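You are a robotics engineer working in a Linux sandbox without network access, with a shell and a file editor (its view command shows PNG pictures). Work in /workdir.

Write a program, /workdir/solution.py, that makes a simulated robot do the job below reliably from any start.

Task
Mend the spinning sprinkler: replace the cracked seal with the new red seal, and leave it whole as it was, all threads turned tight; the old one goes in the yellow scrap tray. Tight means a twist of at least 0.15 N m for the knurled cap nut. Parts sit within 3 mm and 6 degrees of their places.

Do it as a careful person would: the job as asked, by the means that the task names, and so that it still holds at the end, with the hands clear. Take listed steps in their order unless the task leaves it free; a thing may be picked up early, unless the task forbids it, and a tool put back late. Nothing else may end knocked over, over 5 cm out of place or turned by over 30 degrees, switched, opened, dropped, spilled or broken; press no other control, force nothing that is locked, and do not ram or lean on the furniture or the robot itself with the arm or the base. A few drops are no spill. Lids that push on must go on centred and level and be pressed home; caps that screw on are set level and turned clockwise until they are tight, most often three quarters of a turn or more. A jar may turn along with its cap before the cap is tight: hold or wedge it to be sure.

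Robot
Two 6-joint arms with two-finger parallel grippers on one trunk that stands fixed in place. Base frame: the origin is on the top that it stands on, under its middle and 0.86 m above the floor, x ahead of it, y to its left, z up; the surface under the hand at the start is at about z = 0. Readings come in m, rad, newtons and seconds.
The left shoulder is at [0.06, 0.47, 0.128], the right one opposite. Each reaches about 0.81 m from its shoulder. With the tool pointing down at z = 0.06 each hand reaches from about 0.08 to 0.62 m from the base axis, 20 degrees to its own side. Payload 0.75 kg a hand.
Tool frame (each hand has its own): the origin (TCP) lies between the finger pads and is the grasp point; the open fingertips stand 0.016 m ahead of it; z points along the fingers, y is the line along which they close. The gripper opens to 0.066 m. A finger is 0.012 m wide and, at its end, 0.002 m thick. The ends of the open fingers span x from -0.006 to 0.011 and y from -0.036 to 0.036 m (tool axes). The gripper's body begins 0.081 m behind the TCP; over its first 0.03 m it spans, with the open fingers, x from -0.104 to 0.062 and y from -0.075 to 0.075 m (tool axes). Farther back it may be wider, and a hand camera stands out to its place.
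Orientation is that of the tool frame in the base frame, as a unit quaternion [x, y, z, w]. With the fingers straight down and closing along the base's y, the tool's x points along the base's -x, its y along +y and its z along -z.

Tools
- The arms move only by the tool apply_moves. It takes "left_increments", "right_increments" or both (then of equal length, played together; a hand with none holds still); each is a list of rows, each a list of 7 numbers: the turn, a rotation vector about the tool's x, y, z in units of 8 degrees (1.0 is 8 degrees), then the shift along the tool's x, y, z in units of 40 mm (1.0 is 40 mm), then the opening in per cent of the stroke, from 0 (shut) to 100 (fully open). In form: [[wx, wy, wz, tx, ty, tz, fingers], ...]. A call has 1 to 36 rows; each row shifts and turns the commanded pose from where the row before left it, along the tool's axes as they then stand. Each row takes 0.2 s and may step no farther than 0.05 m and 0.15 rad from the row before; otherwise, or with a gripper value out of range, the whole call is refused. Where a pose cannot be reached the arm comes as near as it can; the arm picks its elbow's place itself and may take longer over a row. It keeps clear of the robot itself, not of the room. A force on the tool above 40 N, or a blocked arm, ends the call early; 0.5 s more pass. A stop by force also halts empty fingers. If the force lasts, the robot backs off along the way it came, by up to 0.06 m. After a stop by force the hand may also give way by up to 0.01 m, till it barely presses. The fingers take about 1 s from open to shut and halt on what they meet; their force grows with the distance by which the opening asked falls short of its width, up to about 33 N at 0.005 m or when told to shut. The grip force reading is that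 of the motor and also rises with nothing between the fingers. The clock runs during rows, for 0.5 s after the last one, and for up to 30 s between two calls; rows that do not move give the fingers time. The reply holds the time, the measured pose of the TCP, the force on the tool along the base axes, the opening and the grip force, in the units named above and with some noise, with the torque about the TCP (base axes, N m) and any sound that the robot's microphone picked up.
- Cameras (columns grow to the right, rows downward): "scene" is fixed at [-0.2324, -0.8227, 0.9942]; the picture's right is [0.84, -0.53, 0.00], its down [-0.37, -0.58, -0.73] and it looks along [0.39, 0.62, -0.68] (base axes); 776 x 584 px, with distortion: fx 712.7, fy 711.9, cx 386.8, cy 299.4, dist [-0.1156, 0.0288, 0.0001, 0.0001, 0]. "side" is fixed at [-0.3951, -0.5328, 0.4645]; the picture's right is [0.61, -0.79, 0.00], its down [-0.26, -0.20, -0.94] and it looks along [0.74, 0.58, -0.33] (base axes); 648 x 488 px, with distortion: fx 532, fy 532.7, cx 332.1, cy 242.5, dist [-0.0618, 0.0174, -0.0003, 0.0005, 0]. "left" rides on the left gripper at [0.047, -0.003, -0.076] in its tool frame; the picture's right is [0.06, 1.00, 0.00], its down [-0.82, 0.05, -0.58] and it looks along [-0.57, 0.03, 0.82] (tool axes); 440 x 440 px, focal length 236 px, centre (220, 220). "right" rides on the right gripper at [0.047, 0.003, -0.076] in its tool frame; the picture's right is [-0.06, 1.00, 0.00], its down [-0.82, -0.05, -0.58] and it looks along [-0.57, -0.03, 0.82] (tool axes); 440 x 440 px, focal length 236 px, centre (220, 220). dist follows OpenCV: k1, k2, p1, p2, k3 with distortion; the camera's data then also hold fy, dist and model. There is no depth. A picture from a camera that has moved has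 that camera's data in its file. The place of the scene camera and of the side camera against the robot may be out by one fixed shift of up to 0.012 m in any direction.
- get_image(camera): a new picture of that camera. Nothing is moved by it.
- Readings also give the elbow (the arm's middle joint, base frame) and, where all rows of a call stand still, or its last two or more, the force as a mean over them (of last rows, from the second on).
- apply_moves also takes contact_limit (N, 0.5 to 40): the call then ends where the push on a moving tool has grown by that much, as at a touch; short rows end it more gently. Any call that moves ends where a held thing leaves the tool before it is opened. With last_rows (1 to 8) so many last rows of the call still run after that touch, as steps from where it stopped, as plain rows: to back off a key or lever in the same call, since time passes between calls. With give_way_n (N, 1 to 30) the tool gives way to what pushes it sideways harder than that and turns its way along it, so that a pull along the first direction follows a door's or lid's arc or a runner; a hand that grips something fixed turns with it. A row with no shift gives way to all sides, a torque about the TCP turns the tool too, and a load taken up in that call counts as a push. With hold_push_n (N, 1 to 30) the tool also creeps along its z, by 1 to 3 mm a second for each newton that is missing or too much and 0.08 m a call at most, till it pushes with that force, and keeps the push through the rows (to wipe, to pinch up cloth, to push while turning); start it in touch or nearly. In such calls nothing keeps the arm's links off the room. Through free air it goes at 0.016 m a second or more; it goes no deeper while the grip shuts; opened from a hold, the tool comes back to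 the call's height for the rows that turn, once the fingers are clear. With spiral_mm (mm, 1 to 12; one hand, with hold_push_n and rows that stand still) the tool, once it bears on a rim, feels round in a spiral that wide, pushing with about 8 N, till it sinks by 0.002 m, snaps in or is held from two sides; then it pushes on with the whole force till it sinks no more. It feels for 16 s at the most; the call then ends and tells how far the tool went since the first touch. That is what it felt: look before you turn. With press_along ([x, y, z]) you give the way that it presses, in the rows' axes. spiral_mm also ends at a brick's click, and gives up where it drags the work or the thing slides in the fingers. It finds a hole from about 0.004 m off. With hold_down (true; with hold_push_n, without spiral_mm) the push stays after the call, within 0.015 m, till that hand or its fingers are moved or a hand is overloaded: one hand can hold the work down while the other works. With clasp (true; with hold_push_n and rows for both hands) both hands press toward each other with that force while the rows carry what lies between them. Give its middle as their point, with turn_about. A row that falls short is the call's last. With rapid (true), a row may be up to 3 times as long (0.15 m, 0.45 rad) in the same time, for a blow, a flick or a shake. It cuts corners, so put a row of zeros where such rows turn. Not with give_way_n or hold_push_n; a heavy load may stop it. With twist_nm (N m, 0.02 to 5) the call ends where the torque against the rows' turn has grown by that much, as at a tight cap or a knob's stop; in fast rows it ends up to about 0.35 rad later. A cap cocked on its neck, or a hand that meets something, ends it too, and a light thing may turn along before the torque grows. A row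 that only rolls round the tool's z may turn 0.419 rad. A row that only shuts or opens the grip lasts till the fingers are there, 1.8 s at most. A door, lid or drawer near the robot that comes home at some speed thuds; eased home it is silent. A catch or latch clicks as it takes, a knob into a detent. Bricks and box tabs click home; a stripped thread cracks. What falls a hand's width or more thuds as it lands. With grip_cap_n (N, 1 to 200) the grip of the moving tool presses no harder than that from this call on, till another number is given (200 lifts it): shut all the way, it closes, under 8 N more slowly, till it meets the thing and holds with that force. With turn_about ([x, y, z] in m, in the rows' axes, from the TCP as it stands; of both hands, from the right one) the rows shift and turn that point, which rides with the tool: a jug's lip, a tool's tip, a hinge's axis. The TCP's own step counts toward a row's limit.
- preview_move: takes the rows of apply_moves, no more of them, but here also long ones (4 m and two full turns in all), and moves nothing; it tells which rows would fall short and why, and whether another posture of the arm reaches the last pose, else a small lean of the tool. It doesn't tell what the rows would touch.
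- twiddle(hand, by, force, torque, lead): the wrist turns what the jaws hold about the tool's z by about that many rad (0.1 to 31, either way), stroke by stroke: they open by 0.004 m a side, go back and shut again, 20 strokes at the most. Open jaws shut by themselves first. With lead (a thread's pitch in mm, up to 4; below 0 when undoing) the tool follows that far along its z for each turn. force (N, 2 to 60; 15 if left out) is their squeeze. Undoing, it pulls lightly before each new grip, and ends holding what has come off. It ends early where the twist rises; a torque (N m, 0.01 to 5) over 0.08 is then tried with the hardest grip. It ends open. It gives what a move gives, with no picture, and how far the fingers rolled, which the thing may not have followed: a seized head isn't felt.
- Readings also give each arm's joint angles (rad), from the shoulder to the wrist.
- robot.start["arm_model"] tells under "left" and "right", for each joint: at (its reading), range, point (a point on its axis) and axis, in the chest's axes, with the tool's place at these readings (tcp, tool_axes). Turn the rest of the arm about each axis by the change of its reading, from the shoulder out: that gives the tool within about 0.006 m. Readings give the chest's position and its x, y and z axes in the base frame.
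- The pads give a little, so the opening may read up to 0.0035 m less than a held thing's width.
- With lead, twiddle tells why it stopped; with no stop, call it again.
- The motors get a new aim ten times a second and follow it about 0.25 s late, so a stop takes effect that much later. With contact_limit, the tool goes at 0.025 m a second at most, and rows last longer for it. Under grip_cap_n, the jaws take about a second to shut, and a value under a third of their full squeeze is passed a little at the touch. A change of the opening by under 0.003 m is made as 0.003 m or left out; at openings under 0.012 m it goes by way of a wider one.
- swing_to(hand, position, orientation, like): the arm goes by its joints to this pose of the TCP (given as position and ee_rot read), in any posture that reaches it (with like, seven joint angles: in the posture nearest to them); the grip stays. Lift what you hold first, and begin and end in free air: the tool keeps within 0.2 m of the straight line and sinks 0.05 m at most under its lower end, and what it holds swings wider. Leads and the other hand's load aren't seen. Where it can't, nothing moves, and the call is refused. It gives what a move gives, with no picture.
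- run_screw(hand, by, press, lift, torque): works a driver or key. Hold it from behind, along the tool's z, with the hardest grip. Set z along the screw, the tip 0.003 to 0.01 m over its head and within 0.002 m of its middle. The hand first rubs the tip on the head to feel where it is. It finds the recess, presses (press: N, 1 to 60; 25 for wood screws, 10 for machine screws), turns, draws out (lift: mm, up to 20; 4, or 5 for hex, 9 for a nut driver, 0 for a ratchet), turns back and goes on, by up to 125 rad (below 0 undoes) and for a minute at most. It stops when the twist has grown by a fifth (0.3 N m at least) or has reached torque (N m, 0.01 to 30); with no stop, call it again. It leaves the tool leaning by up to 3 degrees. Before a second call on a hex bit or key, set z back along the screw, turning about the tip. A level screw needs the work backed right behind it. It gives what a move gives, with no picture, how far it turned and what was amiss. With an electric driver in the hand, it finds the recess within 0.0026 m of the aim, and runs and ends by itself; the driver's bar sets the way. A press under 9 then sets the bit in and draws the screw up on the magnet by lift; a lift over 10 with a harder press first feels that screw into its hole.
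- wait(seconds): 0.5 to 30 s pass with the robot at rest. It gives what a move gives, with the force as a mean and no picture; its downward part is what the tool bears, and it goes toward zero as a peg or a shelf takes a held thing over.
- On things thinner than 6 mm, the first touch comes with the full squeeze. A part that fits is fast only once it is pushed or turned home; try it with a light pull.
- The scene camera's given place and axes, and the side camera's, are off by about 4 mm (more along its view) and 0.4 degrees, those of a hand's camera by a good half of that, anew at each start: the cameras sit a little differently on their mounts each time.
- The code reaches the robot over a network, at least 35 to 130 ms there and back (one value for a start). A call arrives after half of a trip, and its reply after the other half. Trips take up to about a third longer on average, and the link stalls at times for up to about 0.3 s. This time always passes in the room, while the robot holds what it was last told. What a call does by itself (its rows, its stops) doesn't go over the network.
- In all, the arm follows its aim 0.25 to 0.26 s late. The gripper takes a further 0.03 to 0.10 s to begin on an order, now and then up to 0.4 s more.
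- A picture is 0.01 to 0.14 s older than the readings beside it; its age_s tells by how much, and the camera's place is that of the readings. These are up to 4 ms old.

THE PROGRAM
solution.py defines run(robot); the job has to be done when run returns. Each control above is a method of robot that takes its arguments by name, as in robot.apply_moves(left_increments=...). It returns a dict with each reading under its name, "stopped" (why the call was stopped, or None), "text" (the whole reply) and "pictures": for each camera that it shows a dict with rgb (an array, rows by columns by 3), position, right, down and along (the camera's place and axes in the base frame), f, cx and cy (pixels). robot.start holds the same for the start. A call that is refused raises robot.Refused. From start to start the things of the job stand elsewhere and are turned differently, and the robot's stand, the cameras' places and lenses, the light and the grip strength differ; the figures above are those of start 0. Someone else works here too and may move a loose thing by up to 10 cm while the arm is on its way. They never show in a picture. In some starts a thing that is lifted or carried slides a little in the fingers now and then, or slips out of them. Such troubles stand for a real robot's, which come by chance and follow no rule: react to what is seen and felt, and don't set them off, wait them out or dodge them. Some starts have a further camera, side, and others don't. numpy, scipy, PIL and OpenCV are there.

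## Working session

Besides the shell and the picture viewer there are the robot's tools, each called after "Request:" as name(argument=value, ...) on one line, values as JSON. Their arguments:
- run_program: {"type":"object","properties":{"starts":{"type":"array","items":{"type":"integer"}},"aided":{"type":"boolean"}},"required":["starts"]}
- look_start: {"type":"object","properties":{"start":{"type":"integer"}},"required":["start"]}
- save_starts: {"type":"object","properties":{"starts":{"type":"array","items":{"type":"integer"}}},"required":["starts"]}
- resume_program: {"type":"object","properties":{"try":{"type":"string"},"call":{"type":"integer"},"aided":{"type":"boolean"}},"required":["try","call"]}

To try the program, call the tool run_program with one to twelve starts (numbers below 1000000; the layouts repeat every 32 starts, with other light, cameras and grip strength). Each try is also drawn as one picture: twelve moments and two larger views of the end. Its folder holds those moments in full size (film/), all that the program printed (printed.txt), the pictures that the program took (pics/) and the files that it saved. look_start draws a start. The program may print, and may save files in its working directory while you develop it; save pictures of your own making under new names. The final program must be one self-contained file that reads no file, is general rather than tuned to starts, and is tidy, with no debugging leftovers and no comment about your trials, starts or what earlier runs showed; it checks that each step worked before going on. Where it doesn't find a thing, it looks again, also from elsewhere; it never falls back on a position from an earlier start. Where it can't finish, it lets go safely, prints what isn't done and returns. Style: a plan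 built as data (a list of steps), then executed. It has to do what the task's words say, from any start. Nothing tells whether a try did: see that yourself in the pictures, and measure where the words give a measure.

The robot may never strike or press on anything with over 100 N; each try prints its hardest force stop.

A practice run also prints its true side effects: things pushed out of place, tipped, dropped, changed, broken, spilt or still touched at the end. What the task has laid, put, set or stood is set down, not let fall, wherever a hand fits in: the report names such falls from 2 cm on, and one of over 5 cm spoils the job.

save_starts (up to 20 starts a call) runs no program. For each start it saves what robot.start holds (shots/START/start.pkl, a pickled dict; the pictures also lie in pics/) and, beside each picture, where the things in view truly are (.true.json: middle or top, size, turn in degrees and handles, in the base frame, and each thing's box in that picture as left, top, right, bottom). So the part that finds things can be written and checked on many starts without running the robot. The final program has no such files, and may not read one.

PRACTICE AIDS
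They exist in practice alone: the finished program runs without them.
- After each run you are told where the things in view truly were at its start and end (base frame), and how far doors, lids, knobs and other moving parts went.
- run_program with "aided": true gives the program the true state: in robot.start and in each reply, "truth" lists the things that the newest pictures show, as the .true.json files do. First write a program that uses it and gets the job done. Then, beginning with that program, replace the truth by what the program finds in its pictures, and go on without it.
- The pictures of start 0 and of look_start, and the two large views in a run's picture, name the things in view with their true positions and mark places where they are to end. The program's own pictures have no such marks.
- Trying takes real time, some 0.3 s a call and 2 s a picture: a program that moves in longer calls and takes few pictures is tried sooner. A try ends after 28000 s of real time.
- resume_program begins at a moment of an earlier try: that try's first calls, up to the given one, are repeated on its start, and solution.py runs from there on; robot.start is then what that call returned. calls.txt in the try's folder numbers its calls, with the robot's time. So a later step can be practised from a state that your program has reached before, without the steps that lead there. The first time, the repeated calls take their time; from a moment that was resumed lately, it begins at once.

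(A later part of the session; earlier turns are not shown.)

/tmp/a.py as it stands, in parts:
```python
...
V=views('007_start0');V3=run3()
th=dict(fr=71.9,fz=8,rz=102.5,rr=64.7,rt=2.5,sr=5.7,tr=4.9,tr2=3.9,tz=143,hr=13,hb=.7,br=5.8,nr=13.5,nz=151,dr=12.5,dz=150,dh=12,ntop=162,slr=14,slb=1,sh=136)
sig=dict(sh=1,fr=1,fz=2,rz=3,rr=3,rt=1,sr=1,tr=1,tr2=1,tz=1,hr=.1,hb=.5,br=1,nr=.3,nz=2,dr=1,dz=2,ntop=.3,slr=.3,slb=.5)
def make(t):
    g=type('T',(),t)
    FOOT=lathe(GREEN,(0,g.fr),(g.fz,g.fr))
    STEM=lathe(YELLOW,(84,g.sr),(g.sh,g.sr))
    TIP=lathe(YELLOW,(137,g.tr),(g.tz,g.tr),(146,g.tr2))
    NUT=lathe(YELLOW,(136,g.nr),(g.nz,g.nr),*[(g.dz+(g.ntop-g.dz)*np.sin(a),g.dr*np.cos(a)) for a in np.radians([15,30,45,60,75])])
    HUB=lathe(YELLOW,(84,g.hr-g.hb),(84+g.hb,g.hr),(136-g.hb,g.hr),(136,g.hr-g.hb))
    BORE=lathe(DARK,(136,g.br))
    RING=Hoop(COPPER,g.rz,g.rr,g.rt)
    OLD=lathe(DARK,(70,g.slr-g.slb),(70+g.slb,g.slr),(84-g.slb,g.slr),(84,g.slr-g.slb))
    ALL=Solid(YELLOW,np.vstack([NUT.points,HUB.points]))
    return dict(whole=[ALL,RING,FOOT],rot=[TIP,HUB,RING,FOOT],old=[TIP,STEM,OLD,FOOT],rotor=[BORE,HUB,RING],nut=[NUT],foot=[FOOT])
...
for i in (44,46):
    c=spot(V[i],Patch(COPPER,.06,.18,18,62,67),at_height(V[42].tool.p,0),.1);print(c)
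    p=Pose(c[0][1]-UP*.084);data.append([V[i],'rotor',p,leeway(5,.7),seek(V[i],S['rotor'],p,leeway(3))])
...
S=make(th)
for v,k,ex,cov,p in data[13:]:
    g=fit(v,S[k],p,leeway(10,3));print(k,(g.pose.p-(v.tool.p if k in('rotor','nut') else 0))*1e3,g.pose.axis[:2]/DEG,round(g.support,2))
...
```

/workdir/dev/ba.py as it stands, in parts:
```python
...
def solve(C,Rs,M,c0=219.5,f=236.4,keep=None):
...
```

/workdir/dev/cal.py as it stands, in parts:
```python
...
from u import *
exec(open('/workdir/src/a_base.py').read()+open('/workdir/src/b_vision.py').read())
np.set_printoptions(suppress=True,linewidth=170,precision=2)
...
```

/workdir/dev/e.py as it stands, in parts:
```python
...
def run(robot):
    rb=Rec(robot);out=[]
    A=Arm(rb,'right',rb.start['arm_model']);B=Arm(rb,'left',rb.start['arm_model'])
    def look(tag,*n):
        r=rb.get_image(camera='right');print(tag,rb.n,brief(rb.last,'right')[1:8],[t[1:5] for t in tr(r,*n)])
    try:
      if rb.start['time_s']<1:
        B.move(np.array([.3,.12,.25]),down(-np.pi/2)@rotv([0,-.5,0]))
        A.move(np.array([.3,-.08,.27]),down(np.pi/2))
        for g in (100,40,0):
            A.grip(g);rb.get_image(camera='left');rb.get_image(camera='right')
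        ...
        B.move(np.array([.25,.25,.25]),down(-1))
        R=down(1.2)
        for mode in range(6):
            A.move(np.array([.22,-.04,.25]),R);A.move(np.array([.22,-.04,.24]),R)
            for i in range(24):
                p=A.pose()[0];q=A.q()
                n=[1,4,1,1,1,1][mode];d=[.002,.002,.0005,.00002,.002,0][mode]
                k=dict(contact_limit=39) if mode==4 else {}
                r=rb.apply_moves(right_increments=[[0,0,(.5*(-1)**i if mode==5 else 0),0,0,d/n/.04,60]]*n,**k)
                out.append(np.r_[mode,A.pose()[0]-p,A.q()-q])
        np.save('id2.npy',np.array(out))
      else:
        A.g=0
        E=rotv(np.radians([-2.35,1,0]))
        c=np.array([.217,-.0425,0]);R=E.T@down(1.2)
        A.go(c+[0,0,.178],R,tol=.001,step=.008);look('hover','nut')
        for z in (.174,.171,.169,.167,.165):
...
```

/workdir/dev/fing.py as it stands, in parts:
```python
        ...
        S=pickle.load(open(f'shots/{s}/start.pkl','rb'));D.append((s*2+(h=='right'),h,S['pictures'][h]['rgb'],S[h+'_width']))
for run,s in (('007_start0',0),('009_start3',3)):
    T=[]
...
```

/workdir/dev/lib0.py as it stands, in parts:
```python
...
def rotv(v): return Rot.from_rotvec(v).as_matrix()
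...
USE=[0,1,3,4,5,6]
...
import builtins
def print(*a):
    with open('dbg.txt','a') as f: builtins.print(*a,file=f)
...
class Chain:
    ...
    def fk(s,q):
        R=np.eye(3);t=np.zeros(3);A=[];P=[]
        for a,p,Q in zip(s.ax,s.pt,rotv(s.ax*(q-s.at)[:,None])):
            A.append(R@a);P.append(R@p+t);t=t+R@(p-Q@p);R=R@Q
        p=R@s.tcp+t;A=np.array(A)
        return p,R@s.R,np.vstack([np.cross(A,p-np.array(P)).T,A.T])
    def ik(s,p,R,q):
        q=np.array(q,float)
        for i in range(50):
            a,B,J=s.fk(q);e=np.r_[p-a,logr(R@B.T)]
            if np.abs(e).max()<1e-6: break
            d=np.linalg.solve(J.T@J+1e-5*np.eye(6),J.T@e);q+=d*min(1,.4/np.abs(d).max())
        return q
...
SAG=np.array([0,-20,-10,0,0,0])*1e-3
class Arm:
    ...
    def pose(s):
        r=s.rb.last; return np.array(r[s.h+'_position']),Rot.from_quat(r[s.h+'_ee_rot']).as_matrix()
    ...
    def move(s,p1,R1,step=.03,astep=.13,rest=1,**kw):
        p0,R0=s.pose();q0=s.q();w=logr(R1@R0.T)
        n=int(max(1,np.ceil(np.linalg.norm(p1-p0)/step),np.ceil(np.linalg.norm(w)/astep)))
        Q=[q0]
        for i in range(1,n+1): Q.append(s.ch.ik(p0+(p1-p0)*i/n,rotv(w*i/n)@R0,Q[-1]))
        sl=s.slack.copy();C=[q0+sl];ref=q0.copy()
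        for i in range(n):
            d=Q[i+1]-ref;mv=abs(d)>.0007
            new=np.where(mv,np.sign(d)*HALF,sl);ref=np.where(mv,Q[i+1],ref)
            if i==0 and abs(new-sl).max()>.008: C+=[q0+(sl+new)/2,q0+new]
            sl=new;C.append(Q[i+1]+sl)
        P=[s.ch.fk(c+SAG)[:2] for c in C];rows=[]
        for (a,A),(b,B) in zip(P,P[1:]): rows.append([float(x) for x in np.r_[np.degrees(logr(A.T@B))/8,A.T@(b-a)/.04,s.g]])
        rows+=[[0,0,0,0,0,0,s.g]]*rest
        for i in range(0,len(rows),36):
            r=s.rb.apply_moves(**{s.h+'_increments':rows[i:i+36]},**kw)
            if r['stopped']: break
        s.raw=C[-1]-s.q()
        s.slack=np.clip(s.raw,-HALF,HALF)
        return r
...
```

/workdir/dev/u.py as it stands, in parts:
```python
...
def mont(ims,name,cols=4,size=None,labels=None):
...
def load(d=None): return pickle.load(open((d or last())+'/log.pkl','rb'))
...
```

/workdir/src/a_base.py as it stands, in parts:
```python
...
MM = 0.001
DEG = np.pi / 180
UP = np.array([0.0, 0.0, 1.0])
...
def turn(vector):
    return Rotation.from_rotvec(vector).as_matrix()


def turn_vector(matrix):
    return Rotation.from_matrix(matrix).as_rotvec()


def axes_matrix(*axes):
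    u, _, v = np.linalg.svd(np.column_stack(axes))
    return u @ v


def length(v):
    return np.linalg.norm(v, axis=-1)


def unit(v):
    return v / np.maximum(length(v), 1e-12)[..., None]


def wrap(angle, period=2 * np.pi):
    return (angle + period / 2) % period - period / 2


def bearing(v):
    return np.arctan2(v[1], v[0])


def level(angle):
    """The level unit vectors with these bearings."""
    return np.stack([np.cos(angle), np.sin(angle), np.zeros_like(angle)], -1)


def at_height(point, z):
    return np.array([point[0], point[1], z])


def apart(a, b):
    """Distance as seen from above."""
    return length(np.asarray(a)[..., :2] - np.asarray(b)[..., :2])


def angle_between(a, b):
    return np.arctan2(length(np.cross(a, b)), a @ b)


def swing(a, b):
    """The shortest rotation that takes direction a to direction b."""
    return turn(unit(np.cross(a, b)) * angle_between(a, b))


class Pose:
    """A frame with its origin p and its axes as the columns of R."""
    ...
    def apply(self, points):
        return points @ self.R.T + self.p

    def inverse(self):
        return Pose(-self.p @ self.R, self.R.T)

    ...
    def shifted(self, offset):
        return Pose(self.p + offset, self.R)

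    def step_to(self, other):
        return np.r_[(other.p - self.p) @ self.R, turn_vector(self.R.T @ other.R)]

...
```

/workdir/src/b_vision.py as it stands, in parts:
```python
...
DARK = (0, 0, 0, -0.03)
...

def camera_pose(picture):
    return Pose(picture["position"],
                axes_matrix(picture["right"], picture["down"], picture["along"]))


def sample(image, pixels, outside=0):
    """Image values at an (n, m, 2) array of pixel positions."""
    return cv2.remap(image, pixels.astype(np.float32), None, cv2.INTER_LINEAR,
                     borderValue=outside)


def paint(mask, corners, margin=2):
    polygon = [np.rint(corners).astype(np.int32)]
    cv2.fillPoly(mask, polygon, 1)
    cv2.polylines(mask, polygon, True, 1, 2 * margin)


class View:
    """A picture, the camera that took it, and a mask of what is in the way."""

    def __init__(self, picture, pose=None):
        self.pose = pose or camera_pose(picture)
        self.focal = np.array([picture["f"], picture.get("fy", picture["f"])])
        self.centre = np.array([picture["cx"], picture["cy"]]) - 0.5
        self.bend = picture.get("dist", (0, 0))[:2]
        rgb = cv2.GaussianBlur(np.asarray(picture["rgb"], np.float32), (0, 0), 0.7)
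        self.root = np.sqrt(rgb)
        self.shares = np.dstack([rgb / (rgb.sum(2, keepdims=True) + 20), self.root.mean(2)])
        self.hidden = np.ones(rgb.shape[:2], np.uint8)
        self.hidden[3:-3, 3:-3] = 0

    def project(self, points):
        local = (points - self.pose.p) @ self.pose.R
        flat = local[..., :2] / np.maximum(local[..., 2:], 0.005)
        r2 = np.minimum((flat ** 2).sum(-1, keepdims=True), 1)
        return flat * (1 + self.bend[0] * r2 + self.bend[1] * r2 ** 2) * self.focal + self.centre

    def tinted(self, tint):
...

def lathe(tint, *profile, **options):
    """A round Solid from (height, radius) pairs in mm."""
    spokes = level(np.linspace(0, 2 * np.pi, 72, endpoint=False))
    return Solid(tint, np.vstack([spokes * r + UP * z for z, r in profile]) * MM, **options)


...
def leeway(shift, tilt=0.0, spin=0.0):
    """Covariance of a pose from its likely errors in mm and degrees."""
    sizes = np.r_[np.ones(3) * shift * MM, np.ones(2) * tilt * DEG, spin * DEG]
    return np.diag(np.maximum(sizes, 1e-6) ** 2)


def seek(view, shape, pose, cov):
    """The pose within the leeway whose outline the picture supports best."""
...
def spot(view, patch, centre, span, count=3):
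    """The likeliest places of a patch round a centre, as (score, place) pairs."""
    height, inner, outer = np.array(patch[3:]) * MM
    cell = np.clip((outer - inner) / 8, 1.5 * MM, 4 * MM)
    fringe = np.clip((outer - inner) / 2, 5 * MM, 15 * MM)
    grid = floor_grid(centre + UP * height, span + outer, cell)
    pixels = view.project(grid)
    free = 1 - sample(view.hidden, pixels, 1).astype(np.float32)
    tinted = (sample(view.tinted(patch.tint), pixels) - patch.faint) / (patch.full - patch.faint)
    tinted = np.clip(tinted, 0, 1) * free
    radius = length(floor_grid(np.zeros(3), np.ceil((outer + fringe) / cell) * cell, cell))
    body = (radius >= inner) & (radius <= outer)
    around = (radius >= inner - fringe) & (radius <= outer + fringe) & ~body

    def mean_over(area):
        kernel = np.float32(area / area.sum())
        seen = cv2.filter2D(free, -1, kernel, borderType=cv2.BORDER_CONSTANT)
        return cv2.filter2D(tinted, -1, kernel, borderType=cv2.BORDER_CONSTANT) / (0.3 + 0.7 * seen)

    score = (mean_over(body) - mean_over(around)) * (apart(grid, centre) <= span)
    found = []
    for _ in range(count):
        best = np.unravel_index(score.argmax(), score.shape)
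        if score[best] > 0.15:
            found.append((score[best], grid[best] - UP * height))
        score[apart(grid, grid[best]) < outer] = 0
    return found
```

View /workdir/v.png

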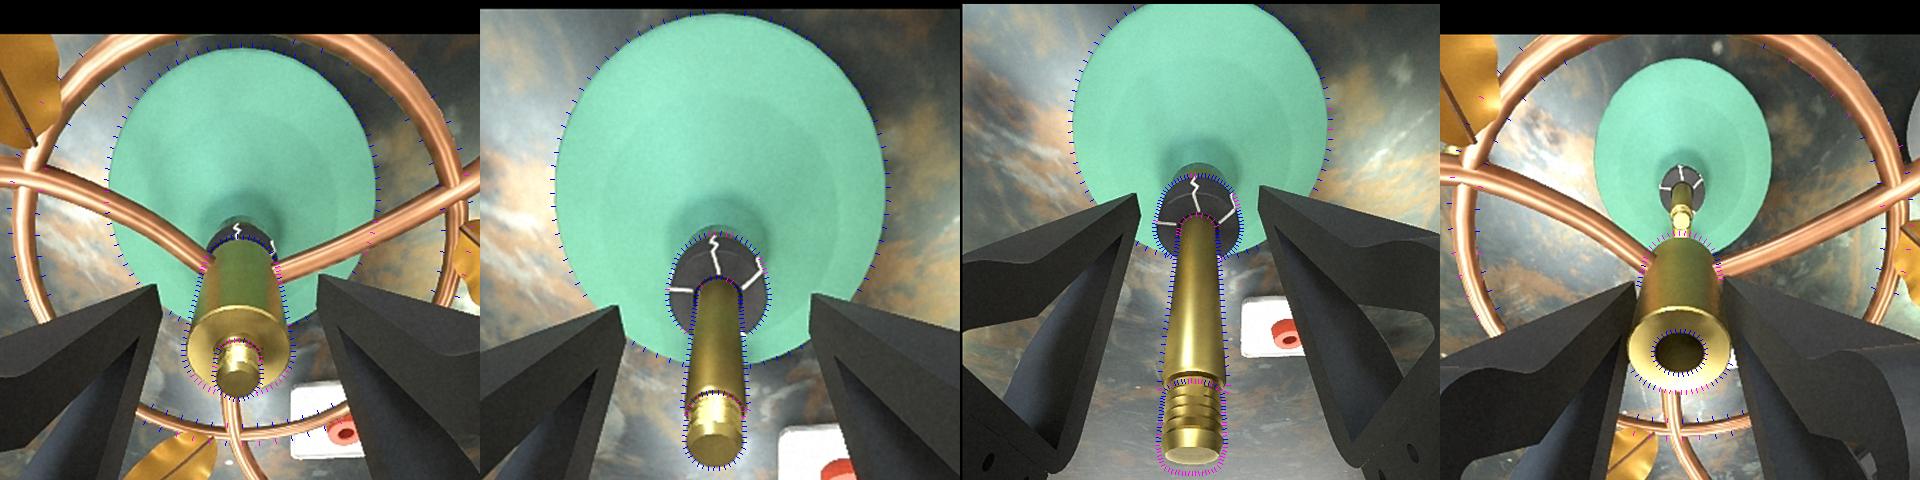

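```bash
cd /workdir && python3 - <<'E'
s=open('/tmp/a.py').read()
s=s.replace("sh=136","sh=135.3,top=145.5,h0=84.4,h1=135.4").replace("sig=dict(sh=1,","sig=dict(sh=1,top=.3,h0=.3,h1=.3,").replace("(146,g.tr2)","(g.top,g.tr2)")
s=s.replace("(84,g.hr-g.hb),(84+g.hb,g.hr),(136-g.hb,g.hr),(136,g.hr-g.hb)","(g.h0,g.hr-g.hb),(g.h0+g.hb,g.hr),(g.h1-g.hb,g.hr),(g.h1,g.hr-g.hb)").replace("(136,g.br)","(g.h1,g.br)").replace("rz=102.5,rr=64.7","rz=102.8,rr=65").replace(";print(c)","").replace("data[13:]","data[17:]")
s+='''
def polar(v,pose,z,rs,tint):
    a=np.arange(360)*DEG;px=v.project(pose.apply(np.stack([level(a)*r+UP*h for r,h in zip(rs,z)])*MM))
    return sample(v.rgb,px)
o=[]
for k,z0,z1 in ((21,55,55),(22,55,55),(0,55,55),(15,55,55),(17,55,55),(0,93,104),(15,93,104),(17,93,104),(18,93,104),(27,93,104),(31,93,104)):
    o.append(polar(data[k][0],data[k][4],np.linspace(z0,z1,140),np.linspace(10,80,140),0))
mont(o,'v2.png',4,(480,187),list(range(11)))
'''
open('/tmp/a.py','w').write(s)
E
python3 /tmp/a.py; cp /tmp/a.py dev/cal1.py
```

```text
{'fr': (71.72, 0.17), 'fz': (8.83, 0.51), 'rz': (102.42, 0.22), 'rr': (65.21, 0.14), 'rt': (2.78, 0.02), 'sr': (5.85, 0.04), 'tr': (4.8, 0.04), 'tr2': (3.97, 0.09), 'tz': (143.65, 0.22), 'hr': (12.86, 0.05), 'hb': (0.65, 0.14), 'br': (5.95, 0.04), 'nr': (13.34, 0.06), 'nz': (151.3, 0.41), 'dr': (12.41, 0.21), 'dz': (153.53, 0.69), 'ntop': (162.09, 0.28), 'slr': (14.31, 0.08), 'slb': (0.54, 0.24), 'sh': (134.89, 0.24), 'top': (145.5, 0.14), 'h0': (84.26, 0.25), 'h1': (134.73, 0.21)}
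whole [215.12 -42.29   1.68] [0.37 0.23] 0.83
rot [214.91 -42.76   1.69] [ 0.42 -0.11] 0.82
rot [215.58 -42.86   1.28] [ 0.36 -0.1 ] 0.84
rot [215.55 -42.79   1.25] [ 0.34 -0.09] 0.81
old [214.8  -42.67   2.45] [ 0.52 -0.02] 0.9
old [215.28 -42.76   1.83] [ 0.44 -0.02] 0.9
old [215.52 -42.37   1.47] [ 0.37 -0.09] 0.87
old [215.88 -42.5    1.26] [0.35 0.02] 0.81
old [215.87 -42.68   1.31] [ 0.35 -0.01] 0.81
rotor [  -0.22    0.71 -126.48] [ 0.21 -0.01] 0.74
rotor [  -0.51    0.99 -126.48] [ 0.34 -0.15] 0.69
rotor [  -0.59   -0.11 -126.44] [0.37 0.35] 0.82
rotor [  -0.62   -0.4  -126.44] [0.39 0.51] 0.8
rotor [  -1.08    1.9  -126.73] [ 0.81 -0.07] 0.83
rotor [  -1.22   -1.62 -189.94] [0.91 0.03] 0.86
rotor [ -44.19  -57.79 -317.66] [-0.03 -0.32] 0.26
nut [  -0.53   -1.6  -155.89] [0.   0.28] 1.0
nut [   0.06   -2.61 -154.57] [-0.37  0.28] 0.92
nut [   0.24   -4.46 -156.28] [-0.09  1.28] 0.96
nut [  -4.75   -6.97 -196.6 ] [-1.18  0.18] 0.95
```

View /workdir/v2.png

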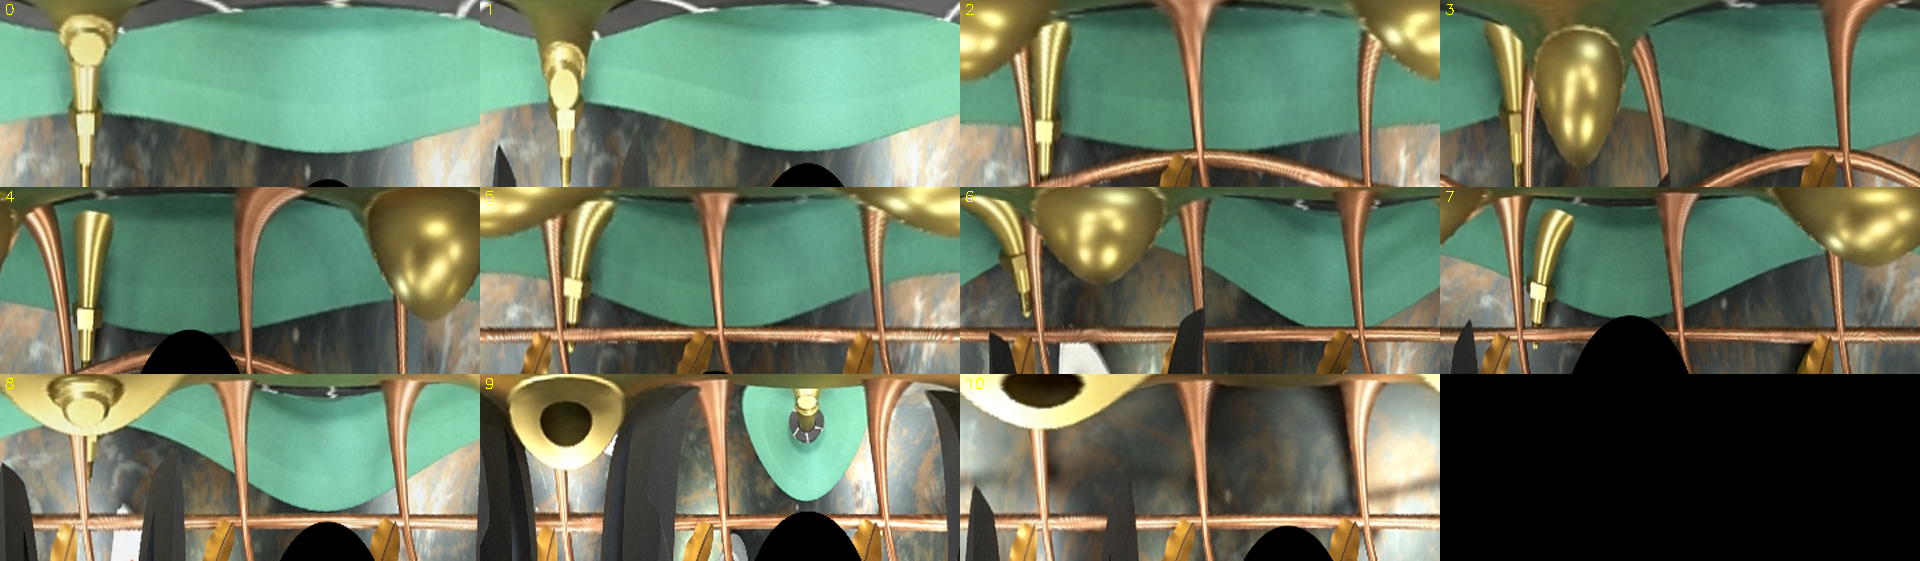

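```bash
cd /workdir && python3 - <<'E'
import pickle,numpy as np
for s in (0,3,17,19,21,22,24,30):
    S=pickle.load(open(f'shots/{s}/start.pkl','rb'));print(s,S['left_position'],S['right_position'],S['left_ee_rot'],S['right_ee_rot'],S['left_joint angles'],S['chest position'])
print(S['arm_model']['right'])
E
python3 - <<'E'
s=open('/workdir/src/b_vision.py').read()
s=s.replace('''        self.focal = np.array([picture["f"], picture.get("fy", picture["f"])])
''','''        self.focal = picture["f"]
''').replace('''        self.bend = picture.get("dist", (0, 0))[:2]
''','').replace('''        flat = local[..., :2] / np.maximum(local[..., 2:], 0.005)
        r2 = np.minimum((flat ** 2).sum(-1, keepdims=True), 1)
        return flat * (1 + self.bend[0] * r2 + self.bend[1] * r2 ** 2) * self.focal + self.centre
''','''        return local[..., :2] / np.maximum(local[..., 2:], 0.005) * self.focal + self.centre
''').replace('''picture, pose=None):
        self.pose = pose or camera_pose(picture)''','''picture, pose):
        self.pose = pose''').replace('''def camera_pose(picture):
    return Pose(picture["position"],
                axes_matrix(picture["right"], picture["down"], picture["along"]))


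''','').replace('''def lathe(''','''class Finger:
    """One finger as its hand's camera sees it, in the tool frame."""

    tint, weight = DARK, 1.0
    CORNERS = np.array([[13.76, 16.95, -14.18], [7.38, 1.13, 19.1],
                        [-1.86, 0.17, 16.57], [-20.86, 5.27, -38.05]]) * MM

    def __init__(self, side, opening):
        self.side = side
        self.points = (self.CORNERS + (0, opening / 2, 0)) * (1, side, 1)

    def outline(self, view, pose):
        stops = np.r_[np.linspace(0.25, 0.92, 16), 1.3, 1.5, 1.7, np.linspace(2.06, 2.99, 20)]
        along = np.diff(self.points, axis=0)[stops.astype(int)]
        return self.points[stops.astype(int)] + along * (stops % 1)[:, None], -self.side * unit(along)

    def cover(self, mask, view, pose):
        pixels = view.project(pose.apply(self.points))
        far, low = view.centre[0] + self.side * mask.shape[1], mask.shape[0]
        paint(mask, np.vstack([pixels, (pixels[3, 0], low), (far, low), (far, pixels[0, 1])]))


def lathe(''').replace('''    tinted = (sample(view.tinted(patch.tint), pixels) - patch.faint) / (patch.full - patch.faint)
    tinted = np.clip(tinted, 0, 1) * free
''','''    tinted = sample(view.tinted(patch.tint), pixels)
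    if inner:
        tinted = cv2.morphologyEx(tinted, cv2.MORPH_TOPHAT, np.ones((7, 7), np.uint8))
    tinted = np.clip((tinted - patch.faint) / (patch.full - patch.faint), 0, 1) * free
''')
open('/workdir/src/b_vision.py','w').write(s)
s=open('/workdir/dev/cal.py').read()
s=s.replace("MR=axes","def camera_pose(p): return Pose(p['position'],axes_matrix(p['right'],p['down'],p['along']))\nMR=axes")
open('/workdir/dev/cal.py','w').write(s)
E
cat > /tmp/f.py <<'E'
import sys;sys.path.insert(0,'dev')
from u import *
exec(open('dev/lib0.py').read().replace('def print','def _p'))
S=pickle.load(open('shots/0/start.pkl','rb'));ch=Chain(S['arm_model']['right'],np.array([0,0,.128]))
for n,k,a in load('runs/010_start0')[:60]:
    if n=='apply_moves':
        q=np.array(a['right_joint angles'])[USE];J=ch.fk(q)[2];F=np.r_[a['right_wrist_force'],a['right_moment']]
        print(a['right_position'],F[:3],np.round(J.T@F,2),np.round(q*1e3)[:3])
E
python3 /tmp/f.py | head -24
```

```text
0 [0.2814, 0.0729, 0.2829] [0.2908, -0.2024, 0.2847] [0.001, 1.0, 0.005, -0.003] [0.0, 1.0, -0.004, -0.002] [1.063, 0.415, 0.0, 0.801, 0.0, 1.937, 1.061] [-0.0003, 0.0001, 0.1281]
3 [0.2849, 0.0583, 0.2825] [0.3027, -0.1832, 0.2841] [0.001, 1.0, 0.006, -0.003] [-0.002, 1.0, -0.003, -0.004] [1.072, 0.503, 0.0, 0.658, 0.0, 1.995, 1.068] [-0.0, -0.0003, 0.128]
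17 [0.2876, 0.0397, 0.2828] [0.312, -0.2789, 0.3108] [0.002, 1.0, 0.005, -0.003] [0.0, 1.0, -0.003, -0.004] [1.084, 0.672, 0.0, 0.347, 0.003, 2.135, 1.082] [-0.0001, -0.0001, 0.128]
19 [0.2841, 0.0604, 0.2826] [0.2875, -0.2077, 0.2846] [0.0, 1.0, 0.006, -0.003] [-0.001, 1.0, -0.004, -0.002] [1.07, 0.49, 0.0, 0.677, 0.0, 1.988, 1.07] [0.0002, 0.0, 0.1278]
21 [0.2928, 0.2005, 0.2842] [0.2877, -0.0392, 0.2827] [0.0, 1.0, 0.004, -0.004] [-0.001, 1.0, -0.005, -0.003] [0.859, 0.014, 0.0, 1.367, 0.0, 1.772, 0.859] [-0.0001, 0.0001, 0.1279]
22 [0.285, 0.0581, 0.2825] [0.2718, -0.227, 0.3255] [0.001, 1.0, 0.006, -0.003] [-0.001, 1.0, -0.002, -0.003] [1.072, 0.503, 0.0, 0.658, 0.0, 1.995, 1.068] [-0.0001, -0.0001, 0.1278]
24 [0.3212, 0.4156, 0.2851] [0.3003, -0.4704, 0.326] [0.0, 1.0, 0.001, -0.004] [0.002, 1.0, -0.001, -0.003] [0.204, -0.284, 0.0, 1.681, 0.0, 1.754, 0.204] [0.0001, -0.0001, 0.1282]
30 [0.3264, 0.1389, 0.2831] [0.3242, -0.1432, 0.2839] [0.001, 1.0, 0.005, -0.004] [-0.001, 1.0, -0.004, -0.003] [0.894, 0.276, 0.0, 1.019, -0.002, 1.861, 0.892] [0.0001, -0.0, 0.1278]
{'at': [0.89221, 0.25482, 0.0, 1.04475, -0.00157, 1.85232, 0.8889], 'range': [[-3.05433, 3.05433], [-1.81514, 1.22173], [0.0, 0.0], [0.03491, 3.10669], [-3.05433, 3.05433], [-1.8326, 2.19911], [-3.05433, 3.05433]], 'point': [[0.06, -0.47, -0.048], [0.06, -0.47, 0.0], [0.06, -0.47, 0.0], [0.1436, -0.3663, 0.2753], [0.2646, -0.2163, 0.3289], [0.3251, -0.1413, 0.3557], [0.3245, -0.1422, 0.251]], 'axis': [[0.0, 0.0, 1.0], [-0.7784, 0.6277, 0.0], [0.0, 0.0, 0.0], [-0.7784, 0.6277, 0.0], [0.6048, 0.75, 0.2679], [-0.7782, 0.6281, -0.0015], [-0.0054, -0.0091, -0.9999]], 'slides': [False, False, False, False, False, False, False], 'tcp': [0.3241, -0.1431, 0.156], 'tool_axes': [[-1.0, -0.002, 0.0046], [-0.0021, 1.0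, -0.009], [-0.0046, -0.0091, -0.9999]]}
[0.2166, -0.0414, 0.1716] [ 3.9  9.6 -1. ] [-0.16  0.73 -2.18 -0.02 -2.24 -0.01] [1222.  319. 1328.]
[0.2169, -0.0421, 0.1785] [ 1.2  4.8 -4.1] [ 0.22  2.25  0.33  0.07 -0.81  0.02] [1220.  305. 1326.]
[0.2172, -0.0419, 0.1741] [0.5 1.4 4.3] [-0.01 -1.59 -1.36  0.06 -0.04  0.02] [1220.  307. 1337.]
[0.2168, -0.0425, 0.1708] [-0.2  1.4  3.2] [ 0.25 -1.25 -1.1   0.13 -0.12  0.06] [1220.  311. 1344.]
[0.2167, -0.0433, 0.1674] [ 3.1 11.1  1.2] [ 0.46  0.21 -2.68  0.27 -2.   -0.04] [1220.  311. 1354.]
[0.2167, -0.0433, 0.1674] [3.3 9.6 0.9] [ 0.13  0.37 -2.21  0.24 -1.66 -0.02] [1220.  311. 1354.]
[0.2167, -0.0434, 0.1674] [2.6 9.3 5.7] [ 0.41 -1.64 -3.4  -0.   -1.41 -0.07] [1220.  300. 1370.]
[0.2166, -0.0423, 0.1668] [-0.5  2.2 -5. ] [ 0.58  2.62  1.38  0.21 -0.05 -0.02] [1220.  300. 1374.]
[0.2165, -0.0422, 0.1669] [0.7 4.7 0.3] [ 0.42  0.35 -0.86  0.28 -0.62  0.03] [1220.  300. 1375.]
[0.2174, -0.0414, 0.1677] [ 1.   3.3 -0.5] [ 0.07  0.45 -0.55  0.09 -0.6   0.02] [1220.  298. 1374.]
[0.2176, -0.0423, 0.1615] [-2.7 -4.7 -0.7] [ 0.43 -0.16  1.16  0.13  0.77 -0.02] [1218.  311. 1375.]
[0.2172, -0.0433, 0.1613] [ -3.2 -11.3  -4.5] [-0.39  1.34  3.8  -0.09  2.05 -0.02] [1218.  312. 1374.]
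[0.2167, -0.0428, 0.1614] [-1.4 -6.7 -0.4] [-0.39 -0.24  1.51 -0.07  1.16 -0.05] [1222.  312. 1374.]
[0.2169, -0.0426, 0.1602] [ -4.3 -13.1  -0.8] [-0.17 -0.1   3.46  0.17  2.73 -0.03] [1222.  314. 1374.]
[0.2174, -0.042, 0.1596] [-2.4 -6.8 -0.6] [-0.03  0.34  2.17  0.08  1.73 -0.01] [1222.  318. 1370.]
[0.2176, -0.0411, 0.1595] [0.2 2.8 2.7] [ 0.36 -0.86 -1.17  0.1  -0.27 -0.  ] [1222.  319. 1370.]
[0.2154, -0.0454, 0.1594] [ 5.4 15.   2.4] [ 0.03 -0.3  -4.23 -0.07 -2.91  0.01] [1220.  304. 1393.]
[0.2171, -0.0446, 0.1602] [ -3.7 -12.5  -3.9] [-0.4   1.03  3.95 -0.07  2.31  0.01] [1218.  305. 1388.]
[0.2174, -0.0422, 0.1612] [ -3.9 -13.4  -4.4] [-0.42  1.19  4.26 -0.13  2.47 -0.03] [1218.  312. 1374.]
[0.2173, -0.042, 0.1612] [-2.1 -4.1  2. ] [ 0.28 -1.07  0.45  0.    0.89 -0.03] [1218.  312. 1372.]
[0.2166, -0.0419, 0.1596] [-1.4 -0.6  7.2] [ 0.57 -2.86 -1.5   0.3   0.61 -0.06] [1220.  318. 1372.]
[0.2171, -0.0404, 0.1597] [-0.3  3.2  3.4] [ 0.62 -1.14 -1.4   0.2  -0.29  0.01] [1220.  318. 1372.]
[0.2175, -0.0407, 0.1595] [-2.6 -8.1 -2.1] [-0.2   0.54  2.49 -0.04  1.56  0.04] [1220.  318. 1370.]
[0.2158, -0.0443, 0.1601] [ 5.3 13.1  1.4] [-0.2   0.01 -3.58 -0.04 -2.64 -0.01] [1220.  305. 1389.]
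```

```bash
cd /workdir && ls runs/005_start1 runs/009_start3 runs/006_start0; cat > /tmp/f.py <<'E'
import sys;sys.path.insert(0,'dev')
from u import *
exec(open('dev/lib0.py').read().replace('def print','def _p'))
np.set_printoptions(precision=2)
S=pickle.load(open('shots/0/start.pkl','rb'));ch=Chain(S['arm_model']['right'],np.array([0,0,.128]))
for run in ('007_start0','009_start3','008_start0'):
    prev=None;D=[]
    for n,k,a in load('runs/'+run):
        if n=='apply_moves' and 'right_increments' in k:
            q=np.array(a['right_joint angles'])[USE];p,R,J=ch.fk(q);J3=J[:3];q=q+J3.T@np.linalg.solve(J3@J3.T+.05*np.eye(3),a['right_position']-p)
            t=-J.T@np.r_[a['right_wrist_force'],a['right_moment']]
            if prev is not None and not a['stopped']:
                c0=prev[0]+SAG;p,R,_=ch.fk(c0);c=c0
                for r in k['right_increments']:
                    p=p+R@np.array(r[3:6])*.04;R=R@rotv(np.radians(r[:3])*8);c=ch.ik(p,R,c)
                D.append((q-prev[0],c-c0-(q-prev[0]),t-prev[1],t))
            prev=(q,t)
    D=np.array(D);print(run,len(D))
    for j in range(6):
        sm=abs(D[:,0]).max(1)<.06;x=D[sm,1,j];y=D[sm,2,j]
        up=D[D[:,0,j]>.004,3,j];dn=D[D[:,0,j]<-.004,3,j]
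        print(j,'kp',np.round([x@y/(x@x),y@y/(x@y)]),'up',len(up),np.percentile(up,[20,50,80]) if len(up) else 0,'dn',len(dn),np.percentile(dn,[20,50,80]) if len(dn) else 0)
E
python3 /tmp/f.py
```

```text
runs/005_start1:
calls.txt
film
film.png
id.npy
pics
printed.txt
solution.py

runs/006_start0:
calls.txt
dbg.txt
film
film.png
log.pkl
pics
printed.txt
solution.py

runs/009_start3:
calls.txt
film
film.png
id2.npy
log.pkl
pics
printed.txt
solution.py
007_start0 39
0 kp [ 58. 954.] up 4 [0.13 0.29 0.44] dn 3 [-0.49 -0.43 -0.09]
1 kp [ 93. 152.] up 9 [-1.59  0.75  1.77] dn 14 [-4.43 -2.48 -1.42]
2 kp [212. 509.] up 11 [0.52 1.42 1.8 ] dn 18 [-4.24 -3.78 -1.74]
3 kp [ 33. 232.] up 6 [-0.09 -0.01  0.04] dn 3 [0.04 0.13 0.21]
4 kp [  -11. -5265.] up 22 [-2.55 -0.52  0.39] dn 12 [-0.18  0.04  1.29]
5 kp [ 2. 40.] up 10 [-0.01  0.02  0.03] dn 10 [-0.03 -0.    0.01]
009_start3 161
0 kp [   -11. -44631.] up 2 [0.13 0.17 0.2 ] dn 0 0
1 kp [ -57. -188.] up 6 [-1.69 -1.56 -1.43] dn 7 [0.58 0.76 1.04]
2 kp [340. 900.] up 81 [3.95 4.11 4.24] dn 6 [-4.25 -4.11 -4.03]
3 kp [   5. 4690.] up 3 [-0.06 -0.04 -0.02] dn 3 [-0.05 -0.01  0.09]
4 kp [ -284. -1168.] up 8 [-2.84 -2.71 -0.44] dn 80 [2.75 2.96 3.18]
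5 kp [ 4. 16.] up 14 [0.01 0.03 0.06] dn 14 [-0.03 -0.02 -0.  ]
008_start0 96
0 kp [ 52. 436.] up 12 [0.06 0.19 0.69] dn 17 [-0.49 -0.01  0.22]
1 kp [ 45. 222.] up 22 [-1.14  0.74  1.85] dn 34 [-2.64 -1.18  0.65]
2 kp [355. 559.] up 35 [1.27 3.39 4.47] dn 29 [-4.11 -2.21 -1.46]
3 kp [ 19. 237.] up 25 [-0.18  0.04  0.24] dn 17 [-0.13  0.06  0.39]
4 kp [ -167. -1039.] up 29 [-2.32 -0.25  0.56] dn 35 [0.06 1.32 2.92]
5 kp [ 2. 44.] up 19 [-0.01  0.01  0.03] dn 30 [-0.03 -0.    0.02]
```

```bash
cd /workdir && cat > src/d_arm.py <<'E'
# ---------------------------------------------------------------------- arms

class Setback(Exception):
    """A step did not work out this time."""


class Chain:
    """Kinematics of one arm's six joints."""

    JOINTS = [0, 1, 3, 4, 5, 6]

    def __init__(self, model, chest):
        self.zero = np.array(model["at"])[self.JOINTS]
        self.points = np.array(model["point"])[self.JOINTS] + chest
        self.axes = unit(np.array(model["axis"])[self.JOINTS])
        self.tool = Pose(np.add(model["tcp"], chest), axes_matrix(*model["tool_axes"]))

    def forward(self, joints):
        """The tool's pose and the Jacobian."""
        link, axes, points = Pose(np.zeros(3)), [], []
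        turns = turn(self.axes * (joints - self.zero)[:, None])
        for axis, point, rotation in zip(self.axes, self.points, turns):
            axes.append(link.R @ axis)
            points.append(link.apply(point))
            link = link @ Pose(point - rotation @ point, rotation)
        tool = link @ self.tool
        return tool, np.hstack([np.cross(axes, tool.p - np.array(points)), axes]).T

    def solve(self, goal, joints):
        joints = np.array(joints, float)
        for _ in range(40):
            tool, jacobian = self.forward(joints)
            miss = np.r_[goal.p - tool.p, turn_vector(goal.R @ tool.R.T)]
            if np.abs(miss).max() < 1e-5:
                break
            step = np.linalg.solve(jacobian.T @ jacobian + 1e-5 * np.eye(6), jacobian.T @ miss)
            joints += step * min(1, 0.4 / np.abs(step).max())
            joints[2] = max(joints[2], 0.3)
        return joints


class Arm:
    """One arm with its gripper and camera.

    Poses are the readings corrected for the sag that the camera has measured.
    Each joint sticks until its command leads it by SLACK, so moves are planned
    in joint space with that lead added.
    """

    SLACK = np.array([2.0, 18.0, 7.0, 2.0, 2.0, 1.5]) * 1e-3
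    DROOP = np.array([0.0, 20.0, 10.0, 0.0, 0.0, 0.0]) * 1e-3
    NOT_WORTH_REVERSING = np.array([0.5, 5.0, 2.0, 1.0, 1.0, 5.0]) * 1e-3
    WRIST = 0.2
    STRETCH = 0.593
    STROKE = 0.066
    ROLL = 2.8

    def __init__(self, robot, hand):
        self.robot, self.hand, self.reply = robot, hand, robot.start
        self.chain = Chain(robot.start["arm_model"][hand], robot.start["chest position"])
        self.shoulder = self.chain.points[1]
        self.side = side = np.sign(self.shoulder[1])
        self.mount = Pose((0.047, -0.0028 * side, -0.0755), axes_matrix(
            (0.0599 * side, 0.9982, 0), (-0.8165, 0.049 * side, -0.5752),
            (-0.5742, 0.0345 * side, 0.818)))
        self.mount_error = np.zeros(3)
        self.album = []
        self.sag = np.eye(3)
        self.sag_doubt = 3.5
        self.floor = 0.0
        self.lead = np.zeros(6)
        self.opening = self.STROKE

    def read(self, name):
        return np.array(self.reply[f"{self.hand}_{name}"], float)

    def azimuth(self, point):
        return bearing(point - self.shoulder)

    def sag_at(self, point):
        waist = turn(UP * self.azimuth(point))
        return waist @ self.sag @ waist.T

    def corrected(self, pose):
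        return Pose(pose.p, self.sag_at(pose.p) @ pose.R)

    @property
    def tool(self):
        turned = Rotation.from_quat(self.read("ee_rot")).as_matrix()
        return self.corrected(Pose(self.read("position"), turned))

    @property
    def heading(self):
        return bearing(self.tool.R[:, 1]) - np.pi / 2

    @property
    def width(self):
        return float(self.read("width"))

    @property
    def joints(self):
        """The joint angles, sharpened with the finer reading of the tool's place."""
        joints = self.read("joint angles")[Chain.JOINTS]
        tool, jacobian = self.chain.forward(joints)
        shift = jacobian[:3]
        return joints + shift.T @ np.linalg.solve(shift @ shift.T + 1e-3 * np.eye(3),
                                                  self.read("position") - tool.p)

    # Seeing

    def look(self):
        picture = self.robot.get_image(camera=self.hand)["pictures"][self.hand]
        if self.width > self.STROKE - MM and len(self.album) < 6:
            self.album.append(picture["rgb"])
            self.find_mount(picture)
        return self.view(picture)

    def view(self, picture):
        camera = Pose(picture["position"],
                      axes_matrix(picture["right"], picture["down"], picture["along"]))
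        tool = self.corrected(camera @ self.mount.inverse())
        view = View(picture, tool @ self.mount.shifted(self.mount_error))
        view.tool = tool
        for side in (1, -1):
            Finger(side, self.width).cover(view.hidden, view, tool)
        return view

    def find_mount(self, picture):
        """Measure how the camera sits from where the open fingers appear."""
        view = View({**picture, "rgb": np.mean(self.album, 0)}, self.mount)
        fingers = [Finger(side, self.width) for side in (1, -1)]
        tool, cov = Pose(np.zeros(3)), leeway(2.5)
        self.mount_error = -fit(view, fingers, tool, cov, seek(view, fingers, tool, cov)).pose.p

    def straighten(self, view, upright):
        """Learn the sag from an upright thing's apparent pose; returns its true place."""
        fix, pivot = swing(upright.axis, UP), view.tool.p
        waist = turn(UP * self.azimuth(pivot))
        self.sag = waist.T @ fix @ waist @ self.sag
        change = Pose(pivot - fix @ pivot, fix)
        view.pose, view.tool = change @ view.pose, change @ view.tool
        return change.apply(upright.p)

    # Reaching

    def stretch(self, pose):
        return length(pose.p - self.WRIST * pose.axis - self.shoulder)

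    def within_reach(self, pose):
        """The pose, drawn level toward the shoulder as far as the arm needs."""
        wrist = pose.p - self.WRIST * pose.axis - self.shoulder
        excess = length(wrist[:2]) - np.sqrt((self.STRETCH + 6 * MM) ** 2 - wrist[2] ** 2)
        return pose.shifted(-level(bearing(wrist)) * max(excess, 0))

    def solve(self, goal):
        """Joint angles for a pose, with the wrist's roll inside its range."""
        goal = Pose(goal.p, self.sag_at(goal.p).T @ goal.R)
        joints = self.joints
        joints[5] += turn_vector(self.tool.R.T @ goal.R)[2]
        joints = self.chain.solve(goal, joints)
        joints[5] = np.clip(wrap(joints[5]), -3, 3)
        return joints

    # Moving

    def play(self, steps, **options):
        rows = [[*map(float, np.r_[step[3:] / (8 * DEG), step[:3] / 0.04]),
                 100 * self.opening / self.STROKE] for step in steps]
        for first in range(0, len(rows), 36):
            self.reply = self.robot.apply_moves(
                **{f"{self.hand}_increments": rows[first:first + 36]}, **options)
            if self.reply["stopped"]:
                self.lead = np.minimum(self.DROOP, self.SLACK)
                break
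        return self.reply["stopped"]

    def follow(self, path, touching=False):
        """Play a joint path.  In touch, lead beyond the slack is a push and is remembered."""
        lead, last = self.lead, path[0]
        commands = [last + lead]
        for joints in path[1:]:
            moving = np.abs(joints - last) > 3e-4
            wanted = np.where(moving, np.sign(joints - last) * self.SLACK,
                              np.clip(lead, -self.SLACK, self.SLACK))
            if len(commands) == 1 and (wanted * lead < -2e-5).any():
                commands += [last + (lead + wanted) / 2, last + wanted]
            lead, last = wanted, np.where(moving, joints, last)
            commands.append(joints + lead)
        poses = [self.chain.forward(command - self.DROOP)[0] for command in commands]
        if self.play([a.step_to(b) for a, b in zip(poses, poses[1:] + poses[-1:])]):
            raise Setback(f"the {self.hand} arm was stopped: {self.reply['stopped']}")
        self.lead = commands[-1] - self.joints
        if not touching:
            self.lead = np.clip(self.lead, -self.SLACK, self.SLACK)

    def move(self, goal, pace=0.025):
        """Go to a pose along a straight line."""
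        start, end = self.joints, self.solve(goal)
        a, b = self.chain.forward(start)[0], self.chain.forward(end)[0]
        swivel = abs((end - start)[5] + self.side * (end - start)[0])
        count = int(max(length(b.p - a.p) / pace, (swivel + angle_between(a.axis, b.axis)) / 0.12)) + 1
        path = [start]
        for part in np.arange(1, count + 1) / count:
            joints = start + part * (end - start)
            between = Pose(a.p + part * (b.p - a.p), self.chain.forward(joints)[0].R)
            path.append(self.chain.solve(between, joints))
        self.follow(path)

    def nudge(self, goal, touching=False):
        """A short, exact move that spares joints which would have to reverse for little."""
        start = self.joints
        change = self.solve(goal) - start
        cost = self.chain.forward(start)[1] / np.array([0.2, 0.2, 1.5, 5, 5, 20])[:, None]
        free, step = np.ones(6, bool), change
        for _ in range(3):
            free &= (step * self.lead >= 0) | (np.abs(step) > self.NOT_WORTH_REVERSING)
            step = np.linalg.lstsq(cost * free, cost @ change, rcond=1e-6)[0]
        count = int(np.abs(step).max() / 0.015) + 1
        self.follow([start + step * i / count for i in range(count + 1)], touching)

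    def settle(self, goal, within=0.5 * MM, height=1.5 * MM):
        """Nudge until the readings agree with a pose."""
        for _ in range(6):
            tool = self.tool
            if (apart(tool.p, goal.p) < within and abs(tool.p[2] - goal.p[2]) < height
                    and angle_between(tool.axis, goal.axis) < 0.6 * DEG):
                break
            self.nudge(goal)

    def travel(self, goal, clear):
        """Go to a pose by rising to a clear height, crossing and sinking."""
        tool, goal = self.tool, self.within_reach(goal)
        if apart(tool.p, goal.p) > 0.02:
            for stop in (tool, goal):
                if stop.p[2] < clear - 5 * MM:
                    self.move(self.within_reach(Pose(at_height(stop.p, clear), stop.R)))
        self.move(goal)

    def roll(self, to, advance=0.0, pace=0.35, **options):
        """Turn the wrist alone to an angle; returns the angle turned and any stop."""
        start = self.joints[5]
        count = int(abs(to - start) / pace) + 1
        stop = self.play([np.array([0, 0, advance, 0, 0, to - start]) / count] * count, **options)
        return self.joints[5] - start, stop

    def grip(self, opening):
        self.opening = opening
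        self.play([np.zeros(6)] * 2)


def pointing_down(point, heading, lean=0.0):
    """A tool pose whose camera faces the heading, with the fingers leaning that way."""
    return Pose(point, turn(UP * heading) @ turn((0, np.pi - lean, 0)))


E
cat > dev/rec.py <<'E'


import pickle as _pk, builtins as _bi, traceback as _tb
np.set_printoptions(suppress=True,linewidth=200,precision=2)
_LOG=[]
def dbg(*a):
    with open('dbg.txt','a') as f: _bi.print(f'[{len(_LOG)}]',*a,file=f)
def print(*a):
    _bi.print(*a); dbg('>>',*a)
class _Rec:
    def __init__(s,robot): s.robot=robot; s.start=robot.start; s.Refused=robot.Refused
    def __getattr__(s,name):
        def f(**k):
            r=getattr(s.robot,name)(**k)
            _LOG.append((name,k,{a:(v if a!='pictures' else {c:dict(q) for c,q in v.items()}) for a,v in r.items()}))
            if name!='get_image':
                x=[l for l in r['text'].split('\n') if not l.startswith(('time_s','left_','right_','chest')) and 'allow a turn' not in l and l.strip()]
                if x: dbg('TEXT',x)
            return r
        return f
_look=Arm.look
def _look2(s):
    v=_look(s); _LOG[-1][2]['state']=dict(sag=s.sag.copy(),mount_error=s.mount_error.copy(),floor=s.floor); return v
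Arm.look=_look2
_fit=fit
def fit(view,shape,expected,cov,start=None):
    f=_fit(view,shape,expected,cov,start)
    if _LOG and hasattr(view,'tool'):
        cam=view.pose.inverse()
        _LOG[-1][2].setdefault('fits',[]).append(([next((k for k,v in globals().items() if v is p),'?') for p in shape],[((cam@q).p,(cam@q).R) for q in (expected,f.pose)],cov,f.support,f.seen))
    return f
_run=run
def run(robot):
    try: _run(_Rec(robot))
    except Exception: dbg(_tb.format_exc()); raise
    finally: _pk.dump(_LOG,open('log.pkl','wb'))
E
cat > dev/e.py <<'E'
def run(robot):
    A=[Arm(robot,h) for h in ('left','right')]
    for a in A:
        az=-a.side*20*DEG;g=pointing_down(at_height(a.shoulder+.22*level(az),.3),az);a.move(g);a.look();dbg(a.hand,(a.tool.p-g.p)/MM,a.mount_error/MM)
    for a in A:
        for az,r,z,l in ((75,.22,.28,-10),(75,.38,.26,0),(20,.22,.3,0)):
            az=-a.side*az*DEG;g=pointing_down(at_height(a.shoulder+r*level(az),z),az,l*DEG);a.move(g);dbg(a.hand,(a.tool.p-g.p)/MM)
            if r>.3:
                a.look()
                rng=np.random.default_rng(1);g=pointing_down(at_height(a.shoulder+.45*level(az),.22),az+.7);a.move(g)
                for k in range(5):
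                    o=[]
                    for i in range(4): a.nudge(g);o.append(np.round((a.tool.p-g.p)/MM,1))
                    dbg('  nudge',*o,round(angle_between(a.tool.axis,g.axis)/DEG,2))
                    g=g.shifted(rng.normal(size=3)*MM*[1.5,1.5,0]-UP*2*MM)
            elif l: a.look()
        dbg(a.mount_error/MM)
E
cat src/a_base.py src/b_vision.py src/d_arm.py dev/e.py dev/rec.py > solution.py
python3 - <<'E'
import pickle
exec(open('/workdir/solution.py').read())
D=np.load('/workdir/dev/dl.npy');o=[]
for s in range(32):
    S=pickle.load(open(f'/workdir/shots/{s}/start.pkl','rb'));R=type('R',(),dict(start=S))
    for k,h in enumerate(('left','right')):
        a=Arm(R,h);a.album=[S['pictures'][h]['rgb']];a.find_mount(S['pictures'][h]);o.append(a.mount_error/MM-D[2*s+k])
        if abs(o[-1]).max()>.6: _bi.print(s,h,a.mount_error/MM,D[2*s+k])
        if s==0: _bi.print(a.chain.axes[0])
_bi.print(np.median(np.abs(o),0))
E
```

```text
[ 0.  0. -1.]
[0. 0. 1.]
1 right [ 0.48 -0.73 -2.83] [ 0.41 -0.71 -3.53]
3 left [ 0.34 -2.56 -4.14] [-2.88  0.22  3.99]
[0.03 0.01 0.19]
```

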